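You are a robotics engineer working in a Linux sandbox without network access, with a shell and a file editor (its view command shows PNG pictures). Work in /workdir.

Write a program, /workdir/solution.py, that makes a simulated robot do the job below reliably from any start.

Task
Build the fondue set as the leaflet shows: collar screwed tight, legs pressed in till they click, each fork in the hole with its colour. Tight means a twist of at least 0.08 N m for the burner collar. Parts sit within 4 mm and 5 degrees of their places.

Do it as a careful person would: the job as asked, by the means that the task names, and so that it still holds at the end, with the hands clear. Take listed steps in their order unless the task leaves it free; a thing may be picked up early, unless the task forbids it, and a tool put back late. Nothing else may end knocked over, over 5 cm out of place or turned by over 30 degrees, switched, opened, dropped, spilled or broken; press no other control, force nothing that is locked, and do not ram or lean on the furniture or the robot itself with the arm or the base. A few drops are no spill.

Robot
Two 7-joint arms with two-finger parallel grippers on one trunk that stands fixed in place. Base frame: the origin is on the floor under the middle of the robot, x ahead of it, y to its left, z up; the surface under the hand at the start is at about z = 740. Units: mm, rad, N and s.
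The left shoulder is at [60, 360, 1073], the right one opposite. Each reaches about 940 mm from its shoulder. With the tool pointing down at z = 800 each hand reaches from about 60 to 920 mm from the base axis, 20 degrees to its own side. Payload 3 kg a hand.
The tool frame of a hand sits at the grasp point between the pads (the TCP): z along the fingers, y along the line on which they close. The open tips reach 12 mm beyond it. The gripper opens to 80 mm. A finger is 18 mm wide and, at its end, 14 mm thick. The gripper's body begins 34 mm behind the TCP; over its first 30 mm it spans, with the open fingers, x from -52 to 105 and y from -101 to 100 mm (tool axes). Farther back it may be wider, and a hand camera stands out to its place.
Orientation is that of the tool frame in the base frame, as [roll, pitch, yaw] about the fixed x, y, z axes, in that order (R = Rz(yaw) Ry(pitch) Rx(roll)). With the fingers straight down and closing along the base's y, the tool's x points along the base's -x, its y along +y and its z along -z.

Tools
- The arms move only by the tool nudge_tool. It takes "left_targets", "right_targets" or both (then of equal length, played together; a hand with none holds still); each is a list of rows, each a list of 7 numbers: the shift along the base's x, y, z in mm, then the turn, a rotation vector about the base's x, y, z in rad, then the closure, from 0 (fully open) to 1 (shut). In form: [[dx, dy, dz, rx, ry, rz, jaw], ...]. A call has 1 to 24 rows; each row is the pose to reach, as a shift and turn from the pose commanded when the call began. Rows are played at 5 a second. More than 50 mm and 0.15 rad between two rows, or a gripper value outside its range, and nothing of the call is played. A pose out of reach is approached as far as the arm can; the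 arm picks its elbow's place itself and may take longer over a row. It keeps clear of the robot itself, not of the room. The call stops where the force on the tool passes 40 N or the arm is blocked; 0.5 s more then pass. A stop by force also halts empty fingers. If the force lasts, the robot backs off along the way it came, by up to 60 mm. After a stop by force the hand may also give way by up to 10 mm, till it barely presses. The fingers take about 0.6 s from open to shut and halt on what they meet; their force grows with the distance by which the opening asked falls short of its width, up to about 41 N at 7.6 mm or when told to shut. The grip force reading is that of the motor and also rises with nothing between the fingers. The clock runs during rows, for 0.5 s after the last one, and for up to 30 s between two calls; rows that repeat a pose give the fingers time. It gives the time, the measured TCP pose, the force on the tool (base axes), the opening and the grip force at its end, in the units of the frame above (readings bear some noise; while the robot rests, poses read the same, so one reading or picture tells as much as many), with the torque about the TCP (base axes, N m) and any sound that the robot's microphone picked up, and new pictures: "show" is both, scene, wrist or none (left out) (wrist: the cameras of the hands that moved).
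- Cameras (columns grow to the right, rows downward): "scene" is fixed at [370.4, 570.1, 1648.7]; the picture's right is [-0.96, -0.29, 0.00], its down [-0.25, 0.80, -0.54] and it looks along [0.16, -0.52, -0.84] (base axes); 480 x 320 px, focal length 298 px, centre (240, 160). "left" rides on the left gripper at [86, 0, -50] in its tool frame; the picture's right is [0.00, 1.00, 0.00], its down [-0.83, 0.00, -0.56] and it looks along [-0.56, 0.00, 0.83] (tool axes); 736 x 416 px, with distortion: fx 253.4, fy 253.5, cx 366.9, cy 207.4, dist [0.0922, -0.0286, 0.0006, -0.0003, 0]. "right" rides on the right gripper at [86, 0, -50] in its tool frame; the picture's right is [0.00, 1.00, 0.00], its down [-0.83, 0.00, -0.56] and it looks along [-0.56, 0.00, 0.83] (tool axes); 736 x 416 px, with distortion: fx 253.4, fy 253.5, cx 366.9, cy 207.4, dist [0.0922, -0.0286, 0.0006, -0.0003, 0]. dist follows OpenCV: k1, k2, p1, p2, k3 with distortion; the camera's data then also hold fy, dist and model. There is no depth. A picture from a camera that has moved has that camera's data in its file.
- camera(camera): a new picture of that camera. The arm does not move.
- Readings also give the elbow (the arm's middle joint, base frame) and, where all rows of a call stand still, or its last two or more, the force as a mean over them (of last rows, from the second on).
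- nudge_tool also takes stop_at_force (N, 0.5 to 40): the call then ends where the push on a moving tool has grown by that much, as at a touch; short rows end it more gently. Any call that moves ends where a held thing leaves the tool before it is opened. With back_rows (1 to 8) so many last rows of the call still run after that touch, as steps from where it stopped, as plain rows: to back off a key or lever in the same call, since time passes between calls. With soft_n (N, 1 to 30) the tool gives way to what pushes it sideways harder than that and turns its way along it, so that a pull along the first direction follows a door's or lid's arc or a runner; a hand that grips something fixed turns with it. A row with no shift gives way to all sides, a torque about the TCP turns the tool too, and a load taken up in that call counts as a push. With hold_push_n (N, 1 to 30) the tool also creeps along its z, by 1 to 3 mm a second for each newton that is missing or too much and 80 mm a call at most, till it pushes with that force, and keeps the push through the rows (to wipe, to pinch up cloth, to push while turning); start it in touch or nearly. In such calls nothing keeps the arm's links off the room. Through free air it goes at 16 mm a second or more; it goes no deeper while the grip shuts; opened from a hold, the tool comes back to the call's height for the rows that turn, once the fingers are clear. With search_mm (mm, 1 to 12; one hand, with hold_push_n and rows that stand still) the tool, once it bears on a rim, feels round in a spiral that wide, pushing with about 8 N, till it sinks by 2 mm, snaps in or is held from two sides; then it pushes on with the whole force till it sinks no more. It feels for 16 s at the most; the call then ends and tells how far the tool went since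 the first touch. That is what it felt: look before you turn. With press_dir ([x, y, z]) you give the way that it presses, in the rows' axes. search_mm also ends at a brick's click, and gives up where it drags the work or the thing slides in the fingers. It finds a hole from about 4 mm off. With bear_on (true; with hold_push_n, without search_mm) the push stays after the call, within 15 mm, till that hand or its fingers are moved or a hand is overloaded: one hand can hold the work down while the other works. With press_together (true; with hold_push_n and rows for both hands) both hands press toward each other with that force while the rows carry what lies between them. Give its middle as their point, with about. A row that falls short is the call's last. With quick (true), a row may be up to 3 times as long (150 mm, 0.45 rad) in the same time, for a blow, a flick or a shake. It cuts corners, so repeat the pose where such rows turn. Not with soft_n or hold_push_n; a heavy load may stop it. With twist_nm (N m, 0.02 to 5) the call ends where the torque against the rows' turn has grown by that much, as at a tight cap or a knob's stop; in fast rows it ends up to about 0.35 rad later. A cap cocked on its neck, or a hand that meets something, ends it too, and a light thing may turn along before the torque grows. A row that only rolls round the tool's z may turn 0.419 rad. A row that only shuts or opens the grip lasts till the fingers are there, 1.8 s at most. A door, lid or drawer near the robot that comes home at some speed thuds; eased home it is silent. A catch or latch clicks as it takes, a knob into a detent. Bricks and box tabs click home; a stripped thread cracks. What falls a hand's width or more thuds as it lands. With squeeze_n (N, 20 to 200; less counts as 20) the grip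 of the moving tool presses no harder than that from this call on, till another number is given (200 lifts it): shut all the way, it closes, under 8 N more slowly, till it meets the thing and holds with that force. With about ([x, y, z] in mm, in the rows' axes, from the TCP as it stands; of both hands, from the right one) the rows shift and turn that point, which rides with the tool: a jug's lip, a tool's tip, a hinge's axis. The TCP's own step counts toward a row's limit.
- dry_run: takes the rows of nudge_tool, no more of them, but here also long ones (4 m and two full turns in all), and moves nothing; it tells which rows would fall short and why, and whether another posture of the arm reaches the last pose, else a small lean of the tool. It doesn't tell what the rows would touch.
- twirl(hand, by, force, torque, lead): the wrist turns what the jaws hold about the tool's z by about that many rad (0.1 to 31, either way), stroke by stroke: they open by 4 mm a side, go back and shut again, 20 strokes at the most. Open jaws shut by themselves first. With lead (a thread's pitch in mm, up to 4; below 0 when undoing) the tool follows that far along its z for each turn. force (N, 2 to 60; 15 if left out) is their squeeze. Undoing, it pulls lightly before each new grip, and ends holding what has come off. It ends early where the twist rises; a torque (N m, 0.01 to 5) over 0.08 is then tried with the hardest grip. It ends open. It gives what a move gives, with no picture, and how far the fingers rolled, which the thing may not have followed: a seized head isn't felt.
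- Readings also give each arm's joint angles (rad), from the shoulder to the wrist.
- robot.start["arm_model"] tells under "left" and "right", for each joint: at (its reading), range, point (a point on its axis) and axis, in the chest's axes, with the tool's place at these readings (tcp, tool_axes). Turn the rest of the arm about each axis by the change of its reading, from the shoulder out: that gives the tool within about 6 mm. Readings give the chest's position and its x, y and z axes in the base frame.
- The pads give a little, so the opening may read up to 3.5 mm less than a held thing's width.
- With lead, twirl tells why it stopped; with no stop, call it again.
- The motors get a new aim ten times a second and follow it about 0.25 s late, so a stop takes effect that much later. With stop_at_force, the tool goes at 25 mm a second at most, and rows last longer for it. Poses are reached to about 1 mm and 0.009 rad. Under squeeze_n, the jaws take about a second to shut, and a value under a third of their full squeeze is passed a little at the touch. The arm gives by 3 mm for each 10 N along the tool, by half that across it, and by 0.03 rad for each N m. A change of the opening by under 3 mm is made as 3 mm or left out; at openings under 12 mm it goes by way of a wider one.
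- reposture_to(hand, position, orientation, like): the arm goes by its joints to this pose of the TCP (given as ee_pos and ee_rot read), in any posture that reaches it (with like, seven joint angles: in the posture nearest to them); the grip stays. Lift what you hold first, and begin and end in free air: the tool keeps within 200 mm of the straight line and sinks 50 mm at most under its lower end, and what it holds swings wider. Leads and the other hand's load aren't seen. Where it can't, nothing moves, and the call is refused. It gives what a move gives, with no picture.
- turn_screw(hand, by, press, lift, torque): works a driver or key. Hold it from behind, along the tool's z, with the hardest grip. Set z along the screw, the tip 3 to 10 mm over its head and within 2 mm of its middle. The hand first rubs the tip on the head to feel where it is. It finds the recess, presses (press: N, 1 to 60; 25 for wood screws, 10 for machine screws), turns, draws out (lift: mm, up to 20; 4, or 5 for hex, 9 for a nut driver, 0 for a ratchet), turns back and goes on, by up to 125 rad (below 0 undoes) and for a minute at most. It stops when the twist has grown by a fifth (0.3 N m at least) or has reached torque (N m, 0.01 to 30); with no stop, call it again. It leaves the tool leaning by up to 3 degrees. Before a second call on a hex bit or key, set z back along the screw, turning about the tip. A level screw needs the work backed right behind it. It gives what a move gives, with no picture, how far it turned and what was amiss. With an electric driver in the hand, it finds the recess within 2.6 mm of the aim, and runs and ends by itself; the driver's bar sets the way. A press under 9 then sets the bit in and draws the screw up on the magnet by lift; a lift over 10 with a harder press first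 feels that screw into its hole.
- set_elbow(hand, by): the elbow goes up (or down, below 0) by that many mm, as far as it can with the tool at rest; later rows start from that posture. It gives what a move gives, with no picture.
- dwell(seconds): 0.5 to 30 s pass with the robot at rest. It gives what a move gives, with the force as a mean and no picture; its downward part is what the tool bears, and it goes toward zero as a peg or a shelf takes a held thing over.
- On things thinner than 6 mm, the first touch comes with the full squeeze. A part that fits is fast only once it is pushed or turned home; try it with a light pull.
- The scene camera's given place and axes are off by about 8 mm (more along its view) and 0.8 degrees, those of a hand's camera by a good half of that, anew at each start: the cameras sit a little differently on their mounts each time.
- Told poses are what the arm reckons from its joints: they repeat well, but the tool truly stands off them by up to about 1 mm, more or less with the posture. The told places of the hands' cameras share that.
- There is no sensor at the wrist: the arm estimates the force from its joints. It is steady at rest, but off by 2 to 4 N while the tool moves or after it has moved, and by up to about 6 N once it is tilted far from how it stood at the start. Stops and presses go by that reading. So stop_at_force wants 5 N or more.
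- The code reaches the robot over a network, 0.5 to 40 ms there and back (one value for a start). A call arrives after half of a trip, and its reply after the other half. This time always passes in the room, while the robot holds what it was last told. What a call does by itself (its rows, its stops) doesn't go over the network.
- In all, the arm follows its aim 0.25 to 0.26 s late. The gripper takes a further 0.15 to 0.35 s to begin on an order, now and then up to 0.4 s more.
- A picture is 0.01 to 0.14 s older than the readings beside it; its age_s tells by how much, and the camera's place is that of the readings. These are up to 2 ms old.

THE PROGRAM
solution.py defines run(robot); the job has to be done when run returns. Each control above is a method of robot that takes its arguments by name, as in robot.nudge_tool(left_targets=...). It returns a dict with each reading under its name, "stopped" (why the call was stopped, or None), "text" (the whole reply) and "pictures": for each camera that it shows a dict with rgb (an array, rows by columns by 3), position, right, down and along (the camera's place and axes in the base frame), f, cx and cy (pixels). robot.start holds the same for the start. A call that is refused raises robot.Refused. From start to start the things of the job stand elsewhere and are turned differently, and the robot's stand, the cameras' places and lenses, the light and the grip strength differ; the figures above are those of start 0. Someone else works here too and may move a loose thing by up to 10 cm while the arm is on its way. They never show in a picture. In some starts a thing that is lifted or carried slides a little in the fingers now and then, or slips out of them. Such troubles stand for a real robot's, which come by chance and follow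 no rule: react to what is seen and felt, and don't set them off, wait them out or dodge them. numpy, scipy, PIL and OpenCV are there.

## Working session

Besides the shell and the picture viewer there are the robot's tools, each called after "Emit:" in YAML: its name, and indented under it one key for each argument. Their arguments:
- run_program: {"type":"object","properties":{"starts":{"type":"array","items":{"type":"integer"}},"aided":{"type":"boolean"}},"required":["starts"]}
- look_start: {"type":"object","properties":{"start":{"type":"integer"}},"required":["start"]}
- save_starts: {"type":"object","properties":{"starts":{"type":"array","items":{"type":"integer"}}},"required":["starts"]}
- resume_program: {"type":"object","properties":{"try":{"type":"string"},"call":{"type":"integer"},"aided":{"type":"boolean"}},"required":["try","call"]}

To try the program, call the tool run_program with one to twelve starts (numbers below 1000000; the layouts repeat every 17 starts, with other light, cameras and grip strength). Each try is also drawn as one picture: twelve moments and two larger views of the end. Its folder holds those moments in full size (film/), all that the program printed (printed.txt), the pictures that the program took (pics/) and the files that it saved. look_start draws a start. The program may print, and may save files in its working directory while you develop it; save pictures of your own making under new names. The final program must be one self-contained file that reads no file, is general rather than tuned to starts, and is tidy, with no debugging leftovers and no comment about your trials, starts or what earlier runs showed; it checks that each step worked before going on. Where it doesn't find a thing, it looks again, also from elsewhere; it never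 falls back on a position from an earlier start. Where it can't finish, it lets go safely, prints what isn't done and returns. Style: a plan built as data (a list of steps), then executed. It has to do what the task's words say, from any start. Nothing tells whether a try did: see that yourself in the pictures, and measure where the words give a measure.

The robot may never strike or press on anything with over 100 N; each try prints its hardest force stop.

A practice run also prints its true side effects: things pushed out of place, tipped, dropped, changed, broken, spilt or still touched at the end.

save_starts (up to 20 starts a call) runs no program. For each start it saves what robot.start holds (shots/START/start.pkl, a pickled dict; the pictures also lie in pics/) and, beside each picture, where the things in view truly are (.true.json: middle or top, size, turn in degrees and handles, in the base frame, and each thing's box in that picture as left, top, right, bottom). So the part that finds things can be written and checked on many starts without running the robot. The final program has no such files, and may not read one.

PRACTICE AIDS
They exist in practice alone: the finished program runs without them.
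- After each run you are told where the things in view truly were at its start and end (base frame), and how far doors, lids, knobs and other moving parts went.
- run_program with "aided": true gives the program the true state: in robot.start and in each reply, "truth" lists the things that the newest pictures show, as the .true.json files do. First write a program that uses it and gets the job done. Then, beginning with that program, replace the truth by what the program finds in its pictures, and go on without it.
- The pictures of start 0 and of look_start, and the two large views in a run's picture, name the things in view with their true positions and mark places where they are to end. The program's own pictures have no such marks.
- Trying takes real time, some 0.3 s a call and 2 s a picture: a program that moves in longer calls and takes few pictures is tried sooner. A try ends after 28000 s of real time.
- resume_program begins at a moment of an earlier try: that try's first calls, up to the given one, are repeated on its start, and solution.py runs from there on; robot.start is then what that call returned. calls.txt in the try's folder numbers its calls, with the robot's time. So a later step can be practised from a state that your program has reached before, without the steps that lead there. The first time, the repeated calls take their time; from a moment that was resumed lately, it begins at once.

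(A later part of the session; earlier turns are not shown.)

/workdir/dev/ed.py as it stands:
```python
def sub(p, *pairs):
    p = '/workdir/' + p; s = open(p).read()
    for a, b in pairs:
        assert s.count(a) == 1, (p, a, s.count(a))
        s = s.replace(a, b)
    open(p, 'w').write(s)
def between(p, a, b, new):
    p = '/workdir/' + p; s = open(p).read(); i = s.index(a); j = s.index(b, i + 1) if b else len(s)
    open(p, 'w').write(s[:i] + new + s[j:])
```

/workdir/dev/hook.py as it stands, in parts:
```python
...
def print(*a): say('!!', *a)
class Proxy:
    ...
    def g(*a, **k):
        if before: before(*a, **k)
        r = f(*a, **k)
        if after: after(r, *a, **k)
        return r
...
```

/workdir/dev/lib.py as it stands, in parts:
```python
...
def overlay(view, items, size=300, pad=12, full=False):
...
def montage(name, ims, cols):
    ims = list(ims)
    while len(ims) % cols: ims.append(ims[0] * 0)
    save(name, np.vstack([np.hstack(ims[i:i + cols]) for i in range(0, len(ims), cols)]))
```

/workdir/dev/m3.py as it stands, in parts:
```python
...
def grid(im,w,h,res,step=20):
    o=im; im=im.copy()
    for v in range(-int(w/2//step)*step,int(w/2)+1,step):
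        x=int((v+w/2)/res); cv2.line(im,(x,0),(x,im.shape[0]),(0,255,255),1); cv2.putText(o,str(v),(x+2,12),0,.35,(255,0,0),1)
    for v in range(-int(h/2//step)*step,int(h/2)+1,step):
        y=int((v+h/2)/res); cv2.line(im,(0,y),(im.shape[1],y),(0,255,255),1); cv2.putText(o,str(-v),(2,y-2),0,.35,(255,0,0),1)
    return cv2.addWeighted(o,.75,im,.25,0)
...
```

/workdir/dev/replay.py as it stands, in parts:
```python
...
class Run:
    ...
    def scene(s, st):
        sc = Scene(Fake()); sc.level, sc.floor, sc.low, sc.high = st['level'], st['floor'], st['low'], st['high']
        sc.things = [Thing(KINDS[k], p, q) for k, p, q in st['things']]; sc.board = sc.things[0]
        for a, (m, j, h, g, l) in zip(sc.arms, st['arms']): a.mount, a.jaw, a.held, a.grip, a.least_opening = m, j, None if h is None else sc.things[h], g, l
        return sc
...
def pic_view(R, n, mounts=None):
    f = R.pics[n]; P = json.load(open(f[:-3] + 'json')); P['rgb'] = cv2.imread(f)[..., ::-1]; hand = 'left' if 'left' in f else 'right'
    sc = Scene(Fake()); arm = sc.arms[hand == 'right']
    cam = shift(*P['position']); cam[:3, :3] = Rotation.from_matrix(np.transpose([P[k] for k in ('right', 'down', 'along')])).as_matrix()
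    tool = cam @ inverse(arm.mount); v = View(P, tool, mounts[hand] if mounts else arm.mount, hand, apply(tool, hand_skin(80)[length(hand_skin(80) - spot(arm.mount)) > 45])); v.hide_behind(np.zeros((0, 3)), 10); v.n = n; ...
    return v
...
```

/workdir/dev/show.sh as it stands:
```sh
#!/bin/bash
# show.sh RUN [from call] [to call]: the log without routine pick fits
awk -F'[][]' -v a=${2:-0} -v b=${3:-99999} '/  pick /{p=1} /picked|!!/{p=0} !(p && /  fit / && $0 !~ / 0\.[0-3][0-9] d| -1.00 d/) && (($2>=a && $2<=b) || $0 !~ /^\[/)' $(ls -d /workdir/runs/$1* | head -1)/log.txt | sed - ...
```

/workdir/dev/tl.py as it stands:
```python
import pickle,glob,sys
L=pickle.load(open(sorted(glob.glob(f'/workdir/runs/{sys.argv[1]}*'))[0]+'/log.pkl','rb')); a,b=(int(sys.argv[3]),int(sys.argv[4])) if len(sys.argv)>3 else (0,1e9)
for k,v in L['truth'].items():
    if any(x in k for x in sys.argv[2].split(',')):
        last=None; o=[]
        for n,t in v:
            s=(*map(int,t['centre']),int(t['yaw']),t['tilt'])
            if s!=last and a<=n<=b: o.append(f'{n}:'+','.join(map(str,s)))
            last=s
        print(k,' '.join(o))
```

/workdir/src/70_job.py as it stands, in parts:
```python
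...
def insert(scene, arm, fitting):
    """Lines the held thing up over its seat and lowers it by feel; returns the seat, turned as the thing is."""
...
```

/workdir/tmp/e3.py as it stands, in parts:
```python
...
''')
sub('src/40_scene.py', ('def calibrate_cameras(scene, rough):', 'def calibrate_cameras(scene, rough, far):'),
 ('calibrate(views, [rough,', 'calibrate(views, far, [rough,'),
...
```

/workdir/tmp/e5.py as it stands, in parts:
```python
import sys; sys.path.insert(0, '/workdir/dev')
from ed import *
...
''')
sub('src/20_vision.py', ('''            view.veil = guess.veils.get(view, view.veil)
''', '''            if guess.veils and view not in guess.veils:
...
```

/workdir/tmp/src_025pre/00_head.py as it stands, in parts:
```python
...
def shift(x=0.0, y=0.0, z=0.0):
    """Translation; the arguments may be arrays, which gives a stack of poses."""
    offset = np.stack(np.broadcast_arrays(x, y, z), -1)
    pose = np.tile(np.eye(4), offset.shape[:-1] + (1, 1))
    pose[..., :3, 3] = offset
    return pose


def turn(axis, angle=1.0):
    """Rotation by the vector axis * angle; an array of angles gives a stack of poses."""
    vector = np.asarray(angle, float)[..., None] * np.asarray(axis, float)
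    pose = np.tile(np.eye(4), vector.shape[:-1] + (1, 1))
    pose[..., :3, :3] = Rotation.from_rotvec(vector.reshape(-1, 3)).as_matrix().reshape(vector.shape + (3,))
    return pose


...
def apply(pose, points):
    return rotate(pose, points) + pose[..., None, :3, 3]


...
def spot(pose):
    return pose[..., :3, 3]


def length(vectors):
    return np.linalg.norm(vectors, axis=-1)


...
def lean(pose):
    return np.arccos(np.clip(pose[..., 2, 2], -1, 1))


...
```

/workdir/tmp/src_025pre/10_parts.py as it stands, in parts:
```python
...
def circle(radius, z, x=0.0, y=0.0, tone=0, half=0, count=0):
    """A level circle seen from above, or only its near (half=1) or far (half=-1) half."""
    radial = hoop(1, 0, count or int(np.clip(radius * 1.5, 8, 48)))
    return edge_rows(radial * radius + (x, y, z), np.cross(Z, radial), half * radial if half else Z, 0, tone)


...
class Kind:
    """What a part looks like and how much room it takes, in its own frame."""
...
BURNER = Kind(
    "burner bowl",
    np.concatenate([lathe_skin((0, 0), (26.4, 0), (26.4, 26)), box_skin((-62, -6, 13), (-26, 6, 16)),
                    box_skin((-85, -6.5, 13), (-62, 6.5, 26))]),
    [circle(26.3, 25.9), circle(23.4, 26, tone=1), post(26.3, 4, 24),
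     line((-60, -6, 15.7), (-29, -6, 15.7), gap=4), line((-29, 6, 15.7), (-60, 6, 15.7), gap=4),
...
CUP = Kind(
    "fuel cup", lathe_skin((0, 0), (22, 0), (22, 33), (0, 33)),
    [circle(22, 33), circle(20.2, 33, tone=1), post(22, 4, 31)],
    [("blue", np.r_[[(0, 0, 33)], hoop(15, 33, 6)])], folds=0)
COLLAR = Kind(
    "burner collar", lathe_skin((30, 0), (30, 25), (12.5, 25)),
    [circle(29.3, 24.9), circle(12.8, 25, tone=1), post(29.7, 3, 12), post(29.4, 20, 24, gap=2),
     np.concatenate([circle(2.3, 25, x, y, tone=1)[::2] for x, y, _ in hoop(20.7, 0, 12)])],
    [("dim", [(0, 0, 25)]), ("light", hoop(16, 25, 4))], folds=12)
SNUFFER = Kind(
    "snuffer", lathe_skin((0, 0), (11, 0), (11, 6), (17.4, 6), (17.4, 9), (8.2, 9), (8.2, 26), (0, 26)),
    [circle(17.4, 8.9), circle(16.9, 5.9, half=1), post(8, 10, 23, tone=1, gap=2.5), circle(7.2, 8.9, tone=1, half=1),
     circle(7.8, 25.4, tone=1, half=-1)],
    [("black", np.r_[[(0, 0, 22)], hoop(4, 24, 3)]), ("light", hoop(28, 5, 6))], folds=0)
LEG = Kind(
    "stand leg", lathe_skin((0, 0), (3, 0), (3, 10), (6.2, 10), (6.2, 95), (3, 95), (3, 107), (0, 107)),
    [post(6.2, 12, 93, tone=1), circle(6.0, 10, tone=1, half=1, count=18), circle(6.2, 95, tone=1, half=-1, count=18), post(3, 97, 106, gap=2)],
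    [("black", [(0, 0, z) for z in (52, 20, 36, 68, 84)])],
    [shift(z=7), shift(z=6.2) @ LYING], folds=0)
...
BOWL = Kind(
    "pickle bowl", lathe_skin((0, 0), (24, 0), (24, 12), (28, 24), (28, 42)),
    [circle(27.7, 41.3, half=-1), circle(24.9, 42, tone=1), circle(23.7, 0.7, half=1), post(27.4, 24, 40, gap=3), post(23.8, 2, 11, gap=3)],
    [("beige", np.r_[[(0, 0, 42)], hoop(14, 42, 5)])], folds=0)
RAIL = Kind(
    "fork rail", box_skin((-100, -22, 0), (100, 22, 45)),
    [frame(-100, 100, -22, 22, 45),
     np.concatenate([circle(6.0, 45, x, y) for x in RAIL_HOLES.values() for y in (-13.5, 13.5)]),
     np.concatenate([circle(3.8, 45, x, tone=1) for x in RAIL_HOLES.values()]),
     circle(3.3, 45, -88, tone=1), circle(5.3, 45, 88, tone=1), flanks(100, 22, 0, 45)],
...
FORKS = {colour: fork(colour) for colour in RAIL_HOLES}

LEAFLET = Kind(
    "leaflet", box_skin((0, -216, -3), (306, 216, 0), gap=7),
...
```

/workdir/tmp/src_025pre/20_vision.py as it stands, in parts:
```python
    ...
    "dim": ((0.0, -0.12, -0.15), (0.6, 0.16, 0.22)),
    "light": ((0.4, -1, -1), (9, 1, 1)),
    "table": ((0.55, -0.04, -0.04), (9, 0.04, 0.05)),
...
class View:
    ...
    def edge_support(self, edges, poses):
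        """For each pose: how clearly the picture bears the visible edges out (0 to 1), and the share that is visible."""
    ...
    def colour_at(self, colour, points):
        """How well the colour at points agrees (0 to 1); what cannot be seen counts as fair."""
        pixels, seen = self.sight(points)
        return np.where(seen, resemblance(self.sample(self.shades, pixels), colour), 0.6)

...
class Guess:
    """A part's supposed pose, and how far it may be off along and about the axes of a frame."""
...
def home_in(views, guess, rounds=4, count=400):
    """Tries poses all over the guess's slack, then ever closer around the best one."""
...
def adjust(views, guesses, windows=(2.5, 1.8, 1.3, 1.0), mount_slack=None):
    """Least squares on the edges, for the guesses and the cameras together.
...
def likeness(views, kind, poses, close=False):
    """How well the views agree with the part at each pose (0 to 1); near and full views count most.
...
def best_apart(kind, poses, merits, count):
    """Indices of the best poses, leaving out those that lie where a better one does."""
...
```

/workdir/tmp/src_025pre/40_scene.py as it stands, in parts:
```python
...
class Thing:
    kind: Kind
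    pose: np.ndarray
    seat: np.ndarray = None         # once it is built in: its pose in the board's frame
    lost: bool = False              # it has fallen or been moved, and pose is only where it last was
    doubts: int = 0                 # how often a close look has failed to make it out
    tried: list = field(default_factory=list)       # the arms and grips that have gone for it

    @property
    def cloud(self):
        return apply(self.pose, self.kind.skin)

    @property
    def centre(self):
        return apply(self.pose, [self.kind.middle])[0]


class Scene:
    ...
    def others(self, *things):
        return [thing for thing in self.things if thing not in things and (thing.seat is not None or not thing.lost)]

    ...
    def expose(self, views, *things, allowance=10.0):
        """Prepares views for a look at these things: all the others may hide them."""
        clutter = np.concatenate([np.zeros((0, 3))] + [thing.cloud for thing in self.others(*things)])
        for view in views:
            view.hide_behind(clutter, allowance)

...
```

```bash
cd /workdir; cat > src/55_fallen.py <<'E'


# ------------------------------------------------------------------------------------- fallen things

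def height_map(scene, thing, corner, shape, gap):
    """How high the table and the low things on it reach, on a grid."""
    points = np.concatenate([other.cloud for other in scene.others(thing)])
    cells = np.rint((points[:, :2] - corner) / gap).astype(int)
    low = (points[:, 2] < scene.level + 100) & ((cells >= 0) & (cells < shape)).all(1)
    heights = np.full(shape, scene.level, np.float32)
    np.maximum.at(heights, tuple(cells[low].T), points[low, 2])
    return cv2.morphologyEx(heights, cv2.MORPH_CLOSE, np.ones((3, 3), np.uint8))


def attitudes(kind, step):
    """Poses of a part with its centre at the origin, about a step apart, that do not stand that centre too high."""
    quarter = int(np.pi / 2 / step) + 1
    pitched = turn(Y, np.arange(-2 * quarter * (kind.folds == 1), 2 * quarter + 1) * np.pi / 2 / quarter) @ shift(*-kind.skin.mean(0))
    heights = -apply(pitched, kind.skin)[..., 2].min(-1)
    for pose in pitched[heights < heights.min() + 35]:
        count = int(4 * quarter * (kind.folds == 1 or np.sin(lean(pose)))) + 1
        yield from turn(Z, np.arange(count) * 2 * np.pi / count) @ pose


def landings(scene, thing, low, high, gap):
    """Stacks of poses in which a thing could have come to rest within a rectangle: borne on all sides of its centre."""
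    kind = thing.kind
    border, size = int(1.5 * kind.radius / gap) + 2, ((high - low) / gap).astype(int) + 1
    heights = height_map(scene, thing, low - border * gap, size + 2 * border, gap)
    for attitude in attitudes(kind, gap / kind.radius):
        skin = apply(attitude, kind.skin).astype(np.float32)
        skin = skin[np.argsort(skin[:, 2])]
        under = skin[np.unique(np.floor(skin[:, :2] / max(gap, kind.radius / 8)) @ (1, 1000), return_index=True)[1]]
        sectors = np.where(length(under[:, :2]) < 0.15 * kind.radius, 8, np.arctan2(under[:, 1], under[:, 0]) // (np.pi / 4) % 8).astype(int)
        bearing = np.zeros((9, *size), np.float32)
        for (i, j), z, sector in zip(np.rint(under[:, :2] / gap).astype(int) + border, under[:, 2], sectors):
            np.maximum(bearing[sector], heights[i:i + size[0], j:j + size[1]] - z, out=bearing[sector])
        top = bearing.max(0)
        borne = bearing > top - 0.7 * gap
        steady = borne[8] | np.all([borne[np.arange(k, k + 4) % 8].any(0) for k in range(8)], 0)
        yield shift(*(low + gap * np.argwhere(steady)).T, top[steady]) @ attitude


def evidence(views, kind, poses, samples):
    """How much speaks for each pose: edges that are borne out count for it, the others against."""
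    edges = kind.edges[::1 + len(kind.edges) // samples]
    return sum((support - 0.25) * share for support, share in (view.edge_support(edges, poses) for view in views)) / len(views)


def search_fallen(scene, thing, views, low, high):
    """Fitted guesses about a thing that may lie in any way within a rectangle, or in one of its places; the best first."""
    kind, gap = TUMBLED.get(thing.kind, thing.kind), 3.0 + thing.kind.radius / 100
    colours = [(colour, points[:2]) for colour, points in kind.swatches if thing.kind in RODS]
    poses = [np.zeros((0, 4, 4))]
    for stack in landings(scene, thing, low, high, gap):
        for view, (colour, points) in product(views, colours):
            stack = stack[view.colour_at(colour, apply(stack, points)).mean(-1) > 0.45]
        poses.append(stack[np.argsort(-evidence(views, kind, stack, 16))[:12]])
    poses = np.concatenate(poses)
    poses = poses[best_apart(kind, poses, evidence(views, kind, poses, 100), 14)]
    spins = turn(Z, np.arange(0, 2 * np.pi, gap / kind.radius) if kind.folds and kind is not RAIL else [0])
    guesses = []
    for pose in [*poses, *thing.places]:
        pose = pose @ spins[np.argmax(evidence(views, kind, pose @ spins, 200))]
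        guess = Guess(kind, pose, np.repeat((gap, gap / kind.radius), 3) * 0.7)
        home_in(views, guess, 3, 250)
        adjust(views, [guess], (2, 1.2))
        guesses.append(guess)
    return sorted(guesses, key=lambda guess: -evidence(views, kind, guess.best, 400))
E
python3 - <<'E'
import sys; sys.path.insert(0,'/workdir/dev')
from ed import *
sub('src/10_parts.py',("""LEAFLET = Kind(""","""RODS = (LEG, *FORKS.values())


def tumbled(kind, foot, *rims):
    \"\"\"A round part as it looks from the side and from below, where its foot and its rims, each (radius, z), show.\"\"\"
    edges = kind.edges.copy()
    edges[(edges[:, :2] * edges[:, 6:8]).sum(1) < 0, 6:9] = Z
    sole = circle(*foot)
    sole[:, 6:9] = -Z
    return replace(kind, outlines=[edges, sole, *(circle(*rim, half=1) for rim in rims)], swatches=[("any", [kind.middle])], hub=0)


TUMBLED = {BURNER: tumbled(BURNER, (26.3, 0), (26.3, 0), (26.3, 26)), CUP: tumbled(CUP, (22, 0), (22, 0), (22, 33)),
           COLLAR: tumbled(COLLAR, (29.7, 0), (29.7, 0), (29.3, 25)), SNUFFER: tumbled(SNUFFER, (11, 0), (11, 0)),
           BOWL: tumbled(BOWL, (23.7, 0), (27.7, 41.3))}

LEAFLET = Kind("""))
sub('src/20_vision.py',("""    "light": (""","""    "any": ((0, -1, -1), (9, 1, 1)),
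    "light": ("""))
sub('src/40_scene.py',("""    tried: list =""","""    places: list = field(default_factory=list)      # the poses from which it was taken and for which it was meant
    tried: list ="""))
E
cat > dev/t40.py <<'E'
from replay import *
import re
def cases():
    out = []
    for d in sorted(glob.glob('/workdir/runs/02[3-9]_*') + glob.glob('/workdir/runs/0[3-9]?_*')):
        if not os.path.exists(d + '/log.txt'): continue
        L = open(d + '/log.txt').read().split('\n'); cur = None
        for l in L:
            m = re.match(r'\[(\d+)\]\s+search (.*?) (\d+) \[', l)
            if m and int(m.group(1)) > 60:
                n, k, c = int(m.group(1)), m.group(2), int(m.group(3))
                if c == 1 and not (cur and cur[2] == [n]): cur = [os.path.basename(d), k, [n]]; out.append(cur)
                elif cur and c == len(cur[2]) + 1 and c <= 3: cur[2].append(n)
    return [c for c in out if len(c[2]) > 1]
def setup(name, kn, ns):
    R = Run(name); f = [f for f in R.fits if f['n'] < ns[0]][-1]
    rs = [v for k, v in R.log['states'].items() if str(k)[0] == 'r' and f['n'] <= v[0] < ns[0]]
    st = rs[-1][1] if rs else f['state']; sc = R.scene(st)
    cands = [t for t in sc.things if t.kind.name == kn and t.seat is None]
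    mounts = {a.name: a.mount for a in sc.arms}; V = [pic_view(R, n, mounts) for n in ns]
    p = np.array(R.log['reads'][max(k for k in R.log['reads'] if k <= max(f['n'], rs[-1][0] if rs else 0))][V[0].hand + '_ee_pos']) if 'reads' in R.log else spot(V[0].tool)
    th = min(cands, key=lambda t: length(t.centre - p)) if cands else None
    for v in V:
        r = R.log.get('reads', {}); ks = [k for k in r if k < v.n]
        if ks:
            sc.arms[0].readings.update(r[max(ks)]); skin = np.concatenate([a.skin() for a in sc.arms]); v.robot_skin = skin[length(skin - spot(v.camera)) > 45]
    T = [t for k, v in R.log['truth'].items() if all(w in k for w in kn.split()) for n, t in v if n in ns]
    return R, sc, th, V, T
if __name__ == '__main__':
    C = cases(); sel = [int(a) for a in sys.argv[1:]] or range(len(C)); ims = []
    for i in sel:
        name, kn, ns = C[i]; R, sc, th, V, T = setup(name, kn, ns)
        if th is None: print(i, name, kn, 'no thing'); continue
        V = V[:int(os.environ.get('NV', 2))]; sc.expose(V, th, allowance=0); t0 = time.time(); c = th.centre[:2]
        G = search_fallen(sc, th, V, np.maximum(c - 150, sc.low), c + 150); g = G[0]; mid = apply(g.best, [g.kind.middle])[0]
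        t = min(T, key=lambda t: length(mid - t['centre'])) if T else None
        print(i, name[2:], kn, ns[0], f'{time.time() - t0:.0f}s', 'ev', np.array([evidence(V, g.kind, g.best, 400) for g in G[:3]]), 'lk %.2f' % likeness(V, g.kind, g.best, True), f'lean {np.degrees(lean(g.best)):.0f}', t and (t['tilt'], (mid - t['centre']).round(1)), flush=True)
        ims += [overlay(v, [(g.kind, g.best)], 200, 25) for v in V[:2]]
    montage('a', ims, min(8, len(ims)))
E
cd dev; python3 -c "
from t40 import *
for i,c in enumerate(cases()): print(i,*c)"
```

```text
0 023_start10 cheese pot [296, 301, 306]
1 023_start10 cheese pot [336, 341, 346]
2 023_start10 cheese pot [375, 380, 385]
3 023_start10 cheese pot [415, 420, 425]
4 023_start10 cheese pot [454, 459, 464]
5 023_start10 cheese pot [494, 499, 504]
6 023_start4 purple fork [726, 728]
7 023_start6 board [410, 415, 420]
8 023_start6 board [451, 453, 456]
9 023_start6 board [487, 489, 492]
10 023_start6 board [523, 525, 527]
11 023_start6 board [558, 560, 562]
12 023_start6 board [593, 595, 597]
13 023_start6 board [628, 633, 635]
14 023_start6 board [666, 668, 671]
15 023_start6 board [702, 704, 706]
16 023_start6 board [737, 739, 741]
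17 023_start6 board [772, 774, 777]
18 023_start6 board [808, 810, 812]
19 024_start13 burner bowl [85, 91]
20 024_start14 burner bowl [85, 90]
21 024_start14 burner bowl [103, 107]
22 024_start14 stand leg [319, 323]
23 024_start14 stand leg [338, 341]
24 024_start15 burner bowl [91, 95]
25 024_start15 pickle bowl [237, 241]
26 024_start15 pickle bowl [509, 513, 517]
27 024_start15 pickle bowl [551, 555, 559]
28 024_start15 pickle bowl [592, 596, 600]
29 024_start15 pickle bowl [633, 637, 641]
30 024_start15 pickle bowl [675, 679, 683]
31 024_start15 pickle bowl [716, 720, 724]
32 024_start15 pickle bowl [758, 765, 772]
33 024_start15 pickle bowl [806, 813, 820]
34 024_start15 pickle bowl [854, 858, 862]
35 024_start15 pickle bowl [896, 900, 904]
36 024_start15 pickle bowl [937, 941, 945]
37 024_start15 pickle bowl [978, 982, 986]
38 024_start15 pickle bowl [1019, 1023, 1027]
39 024_start15 pickle bowl [1060, 1064, 1068]
40 024_start15 pickle bowl [1101, 1105, 1109]
41 024_start16 pickle bowl [395, 399]
42 024_start27 red fork [1161, 1165]
```

```bash
cd /workdir/dev; OMP_NUM_THREADS=1 python3 t40.py 0 6 19 20 21 22 23 24 25 26 32 41 42 2>&1 | tail -20
```

```text
Still running in the background as job /tmp/bash_jobs.1000/a568492e79a6 (pid 7949).
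```

View /workdir/tmp/a.png

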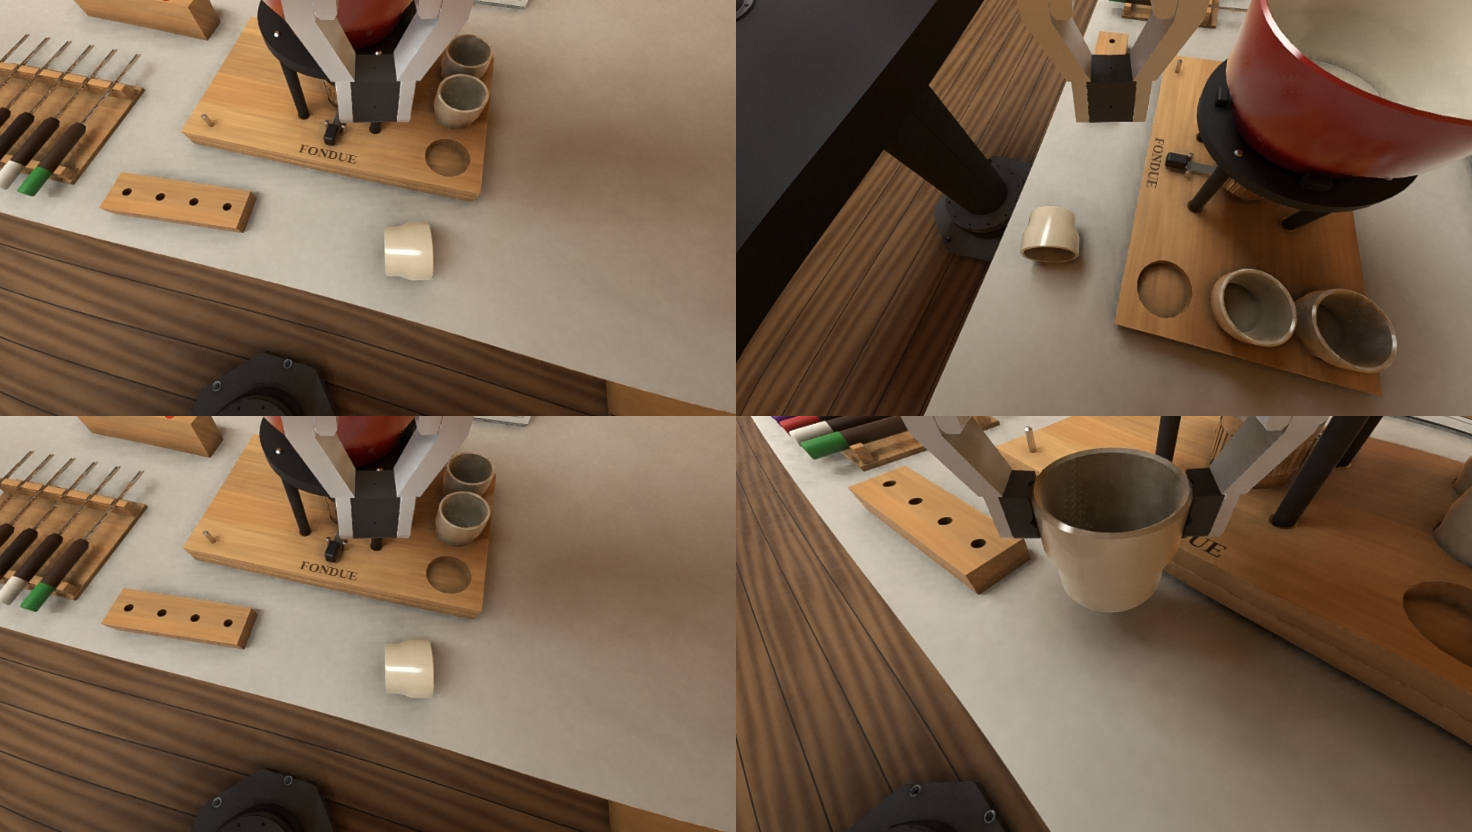

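```bash
kill -- -$(cat /tmp/bash_jobs.1000/a568492e79a6/pid); cd /workdir/dev; cat > t41.py <<'E'
from t40 import *
C = cases()
for i in (26, 42, 19, 0, 22):
    R, sc, th, V, T = setup(*C[i]); V = V[:2]; sc.expose(V, th, allowance=0); c = th.centre[:2]; gap = 3 + th.kind.radius / 100
    n = len(list(attitudes(th.kind, gap / th.kind.radius))); t0 = time.time(); cnt = []; te = 0
    for k, st in enumerate(landings(sc, th, np.maximum(c - 150, sc.low), c + 150, gap)):
        cnt.append(len(st))
        if k % 50 == 0: t1 = time.time(); evidence(V, TUMBLED.get(th.kind, th.kind), st, 16); te += time.time() - t1
    print(th.kind.name, 'att', n, 'poses', sum(cnt), 'land %.0fs' % (time.time() - t0 - te), 'ev est %.0fs' % (te * 50), flush=True)
E
OMP_NUM_THREADS=1 timeout 550 python3 t41.py
```

```text
pickle bowl att 1487 poses 3478326 land 3s ev est 45s
red fork att 3278 poses 2634637 land 2s ev est 37s
burner bowl att 7350 poses 12139524 land 9s ev est 157s
cheese pot att 9955 poses 4750841 land 15s ev est 71s
stand leg att 2155 poses 1590419 land 2s ev est 24s
```

```bash
cd /workdir; python3 - <<'E'
import sys; sys.path.insert(0,'/workdir/dev')
from ed import *
between('src/55_fallen.py','def attitudes',None,'''def attitudes(kind, step, steepest):
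    """Poses of a part with its centre at the origin, about a step apart, that do not stand that centre too high."""
    quarter = int(np.pi / 2 / step) + 1
    pitches = np.arange(-2 * quarter * kind.folds, 2 * quarter + 1) * np.pi / 2 / quarter
    pitched = turn(Y, pitches[np.abs(pitches) < steepest]) @ shift(*-kind.skin.mean(0))
    heights = -apply(pitched, kind.skin)[..., 2].min(-1)
    for pose in pitched[heights < heights.min() + 35]:
        count = int(4 * quarter * (kind.folds or np.sin(lean(pose)))) + 1
        yield from turn(Z, np.arange(count) * 2 * np.pi / count) @ pose


def landings(scene, thing, kind, low, high, gap):
    """Stacks of poses in which a thing could have come to rest within a rectangle: borne on all sides of its centre."""
    border, size = int(1.5 * kind.radius / gap) + 2, ((high - low) / gap).astype(int) + 1
    heights = height_map(scene, thing, low - border * gap, size + 2 * border, gap)
    for attitude in attitudes(kind, gap / kind.radius, 4 if thing.kind in (*TUMBLED, *RODS) else 0.6):
        skin = apply(attitude, kind.skin).astype(np.float32)
        skin = skin[np.argsort(skin[:, 2])]
        under = skin[np.unique(np.floor(skin[:, :2] / max(gap, kind.radius / 8)) @ (1, 1000), return_index=True)[1]]
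        sectors = np.where(length(under[:, :2]) < 0.15 * kind.radius, 8, np.arctan2(under[:, 1], under[:, 0]) // (np.pi / 4) % 8).astype(int)
        bearing = np.zeros((9, *size), np.float32)
        for (i, j), z, sector in zip(np.rint(under[:, :2] / gap).astype(int) + border, under[:, 2], sectors):
            np.maximum(bearing[sector], heights[i:i + size[0], j:j + size[1]] - z, out=bearing[sector])
        top = bearing.max(0)
        borne = bearing > top - 0.55 * gap
        steady = borne[8] | np.all([borne[np.arange(k, k + 4) % 8].any(0) for k in range(8)], 0)
        yield (shift(*(low + gap * np.argwhere(steady)).T, top[steady]) @ attitude).astype(np.float32)


def evidence(views, edges, poses):
    """How much speaks for each pose: edges that are borne out count for it, the others against."""
    return sum((support - 0.25) * share for support, share in (view.edge_support(edges, poses) for view in views)) / len(views)


def sift(views, kind, poses, count):
    """The likeliest of many poses, judged by ever more of the edges."""
    merits = np.zeros(len(poses))
    for colour, points in kind.swatches if len(kind.swatches) > 1 else ():
        for view in views:
            poses = poses[view.colour_at(colour, apply(poses, points[:2])).mean(-1) > 0.45]
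    merits, order = np.zeros(len(poses)), np.random.default_rng(0).permutation(len(kind.edges))
    for view, rows in zip(views * 3, np.split(order, np.cumsum([6, 6, 12, 24, 48]))):
        if len(poses) > count and len(rows):
            merits = merits + len(rows) * evidence([view], kind.edges[rows], poses)
            best = np.argsort(-merits)[:max(count, len(poses) // 3)]
            poses, merits = poses[best], merits[best]
    return poses[:count]


def search_fallen(scene, thing, views, low, high):
    """Fitted guesses about a thing that may lie in any way within a rectangle, or in one of its places; the best first."""
    kind = core = TUMBLED.get(thing.kind, thing.kind)
    if kind is not RAIL and kind not in RODS:
        reach = kind.skin[:, 1].max() + 1
        core = Kind(kind.name, kind.skin[length(kind.skin[:, :2]) < reach], [kind.edges[length(kind.edges[:, :2]) < reach]], folds=0)
    gap = 3 + core.radius / 100
    poses = np.concatenate([sift(views, core, stack, 10) for stack in landings(scene, thing, core, low, high, gap)])
    poses = poses[best_apart(core, poses, evidence(views, core.edges, poses), 14)]
    spins = turn(Z, np.arange(0, 2 * np.pi, gap / kind.radius) if kind.folds else [0])
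    guesses = []
    for pose in [*poses, *thing.places]:
        pose = pose @ spins[np.argmax(evidence(views, kind.edges, pose @ spins))]
        guess = Guess(kind, pose, np.repeat((gap, gap / kind.radius), 3) * 0.7)
        home_in(views, guess, 3, 250)
        adjust(views, [guess], (2, 1.2))
        guesses.append(guess)
    return sorted(guesses, key=lambda guess: -evidence(views, kind.edges, guess.best))
''')
sub('src/55_fallen.py',("""    merits = np.zeros(len(poses))
    for colour, points in kind.swatches if len(kind.swatches) > 1 else ():
        for view in views:
            poses = poses[view.colour_at(colour, apply(poses, points[:2])).mean(-1) > 0.45]
""","""    for (colour, points), view in product(kind.swatches, views):
        poses = poses[view.colour_at(colour, apply(poses, points[:2])).mean(-1) > 0.45 * (kind in RODS)]
"""))
sub('dev/t40.py',("evidence(V, g.kind, g.best, 400)","evidence(V, g.kind.edges, g.best)"),("montage('a'","montage(os.environ.get('O', 'a')"))
E
cd dev; (O=a OMP_NUM_THREADS=1 timeout 550 python3 t40.py 0 6 19 20 21 22 > ../tmp/o1 2>&1 &  O=b OMP_NUM_THREADS=1 timeout 550 python3 t40.py 23 24 25 26 32 41 42 > ../tmp/o2 2>&1; wait); cat ../tmp/o1 ../tmp/o2
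```

```text
0 3_start10 cheese pot 296 4s ev [0.04 0.03 0.03] lk 0.38 lean 32 (29, array([126.8, 111.4, -36.3]))
6 3_start4 purple fork 726 21s ev [0.3  0.25 0.19] lk 0.60 lean 90 (90, array([-0.5, -0.8, -0.3]))
19 4_start13 burner bowl 85 30s ev [0.28 0.17 0.12] lk 0.76 lean 1 (0, array([-0.6,  1.2,  0.9]))
20 4_start14 burner bowl 85 25s ev [0.15 0.09 0.07] lk 0.68 lean 178 (0, array([0.4, 0.6, 1.1]))
21 4_start14 burner bowl 103 24s ev [0.24 0.14 0.1 ] lk 0.65 lean 1 (0, array([-1. , -1.3,  0.7]))
22 4_start14 stand leg 319 10s ev [0.18 0.16 0.15] lk 0.48 lean 88 None
23 4_start14 stand leg 338 11s ev [0.06 0.06 0.06] lk 0.47 lean 53 None
24 4_start15 burner bowl 91 31s ev [0.16 0.14 0.12] lk 0.69 lean 178 (0, array([-1.1,  1.2,  2.5]))
25 4_start15 pickle bowl 237 32s ev [0.23 0.2  0.16] lk 0.75 lean 1 (0, array([-0.2,  2.1,  1.9]))
26 4_start15 pickle bowl 509 29s ev [0.18 0.09 0.08] lk 0.68 lean 88 (86, array([ 0.3, -0. ,  3.5]))
32 4_start15 pickle bowl 758 29s ev [0.18 0.09 0.08] lk 0.69 lean 88 (86, array([ 0.2, -0.1,  3.9]))
41 4_start16 pickle bowl 395 37s ev [0.31 0.22 0.21] lk 0.86 lean 1 (0, array([-2.4,  1.8,  1.8]))
42 4_start27 red fork 1161 8s ev [0.34 0.33 0.28] lk 0.69 lean 90 (90, array([ 0.8,  0.5, -0.5]))
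```

```bash
cd /workdir/dev; python3 - <<'E'
from t40 import *
C=cases(); R=Run('023_start10'); ims=[cv2.resize(cv2.imread(R.pics[n])[::-1,::-1,::-1],None,fx=.66,fy=.66) for n in (296,301)]
montage('a',ims,2)
E
W=160 ./show.sh 023_start10 270 297 | tail -22; cd ..; python3 dev/tl.py 023_start10 pot 270 300 | cut -c1-500
```

```text
[272] fit cheese pot x1 0.42 d [-0.4 -0.05 -0.7 ] [0.5 -0.2 -2.1]
[272] fit cheese pot x1 0.42 d [-0.4 -0.05 -0.7 ] [0.5 -0.2 -2.1]
[275] fit cheese pot x1 0.44 d [-0.15 0.29 -1.17] [0.4 0.3 -1.5]
[275] fit cheese pot x1 0.44 d [-0.15 0.29 -1.17] [0.4 0.3 -1.5]
[275] fit board x1 0.70 d [-0.46 -0.84 0.06] [-0. 0. 0.]
[275] fit base x1 0.16 d [0.96 2.17 0.19] [-0. -0. 0.1]
[277] r {'stop_at_force': 7} [600. -10.5 932.3] F [-0.5 -0.8 -4. ] op 3.7 | stopped in row 5 
[278] r {'hold_push_n': 8, 'search_mm': 5, 'press_dir': [0, 0, -1]} [596.4 -6.6 927. ] F [1.1 1.5 1.6] op 3.5 | the right tool went since the first touch: [-4.3
[278] inserted at [-6.71 0.78 3.49] F [1.1 1.5 1.6]
[282] fit cheese pot x1 0.17 d [1.58 -0.97 1.09] [1.2 0.2 -0.7]
[285] fit cheese pot x2 0.15 d [1.24 -0.87 0.4 ] [1.4 0.8 -1.2]
[288] fit cheese pot x3 0.13 d [0.1 -1.19 2.41] [0.3 2.3 -0.3]
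[288] !! mishap: it does not sit right
[296] search cheese pot 1 [0.37]
pot ring 278:557,44,860,92,0 279:556,44,860,92,0
cheese pot 270:624,-232,912,92,3 271:588,32,955,88,3 273:588,32,916,86,2 276:590,32,913,85,2 277:589,31,906,86,0 278:581,33,900,89,9 279:588,38,887,88,29 280:588,37,888,88,29 298:577,36,890,85,22 299:555,34,896,63,12
```

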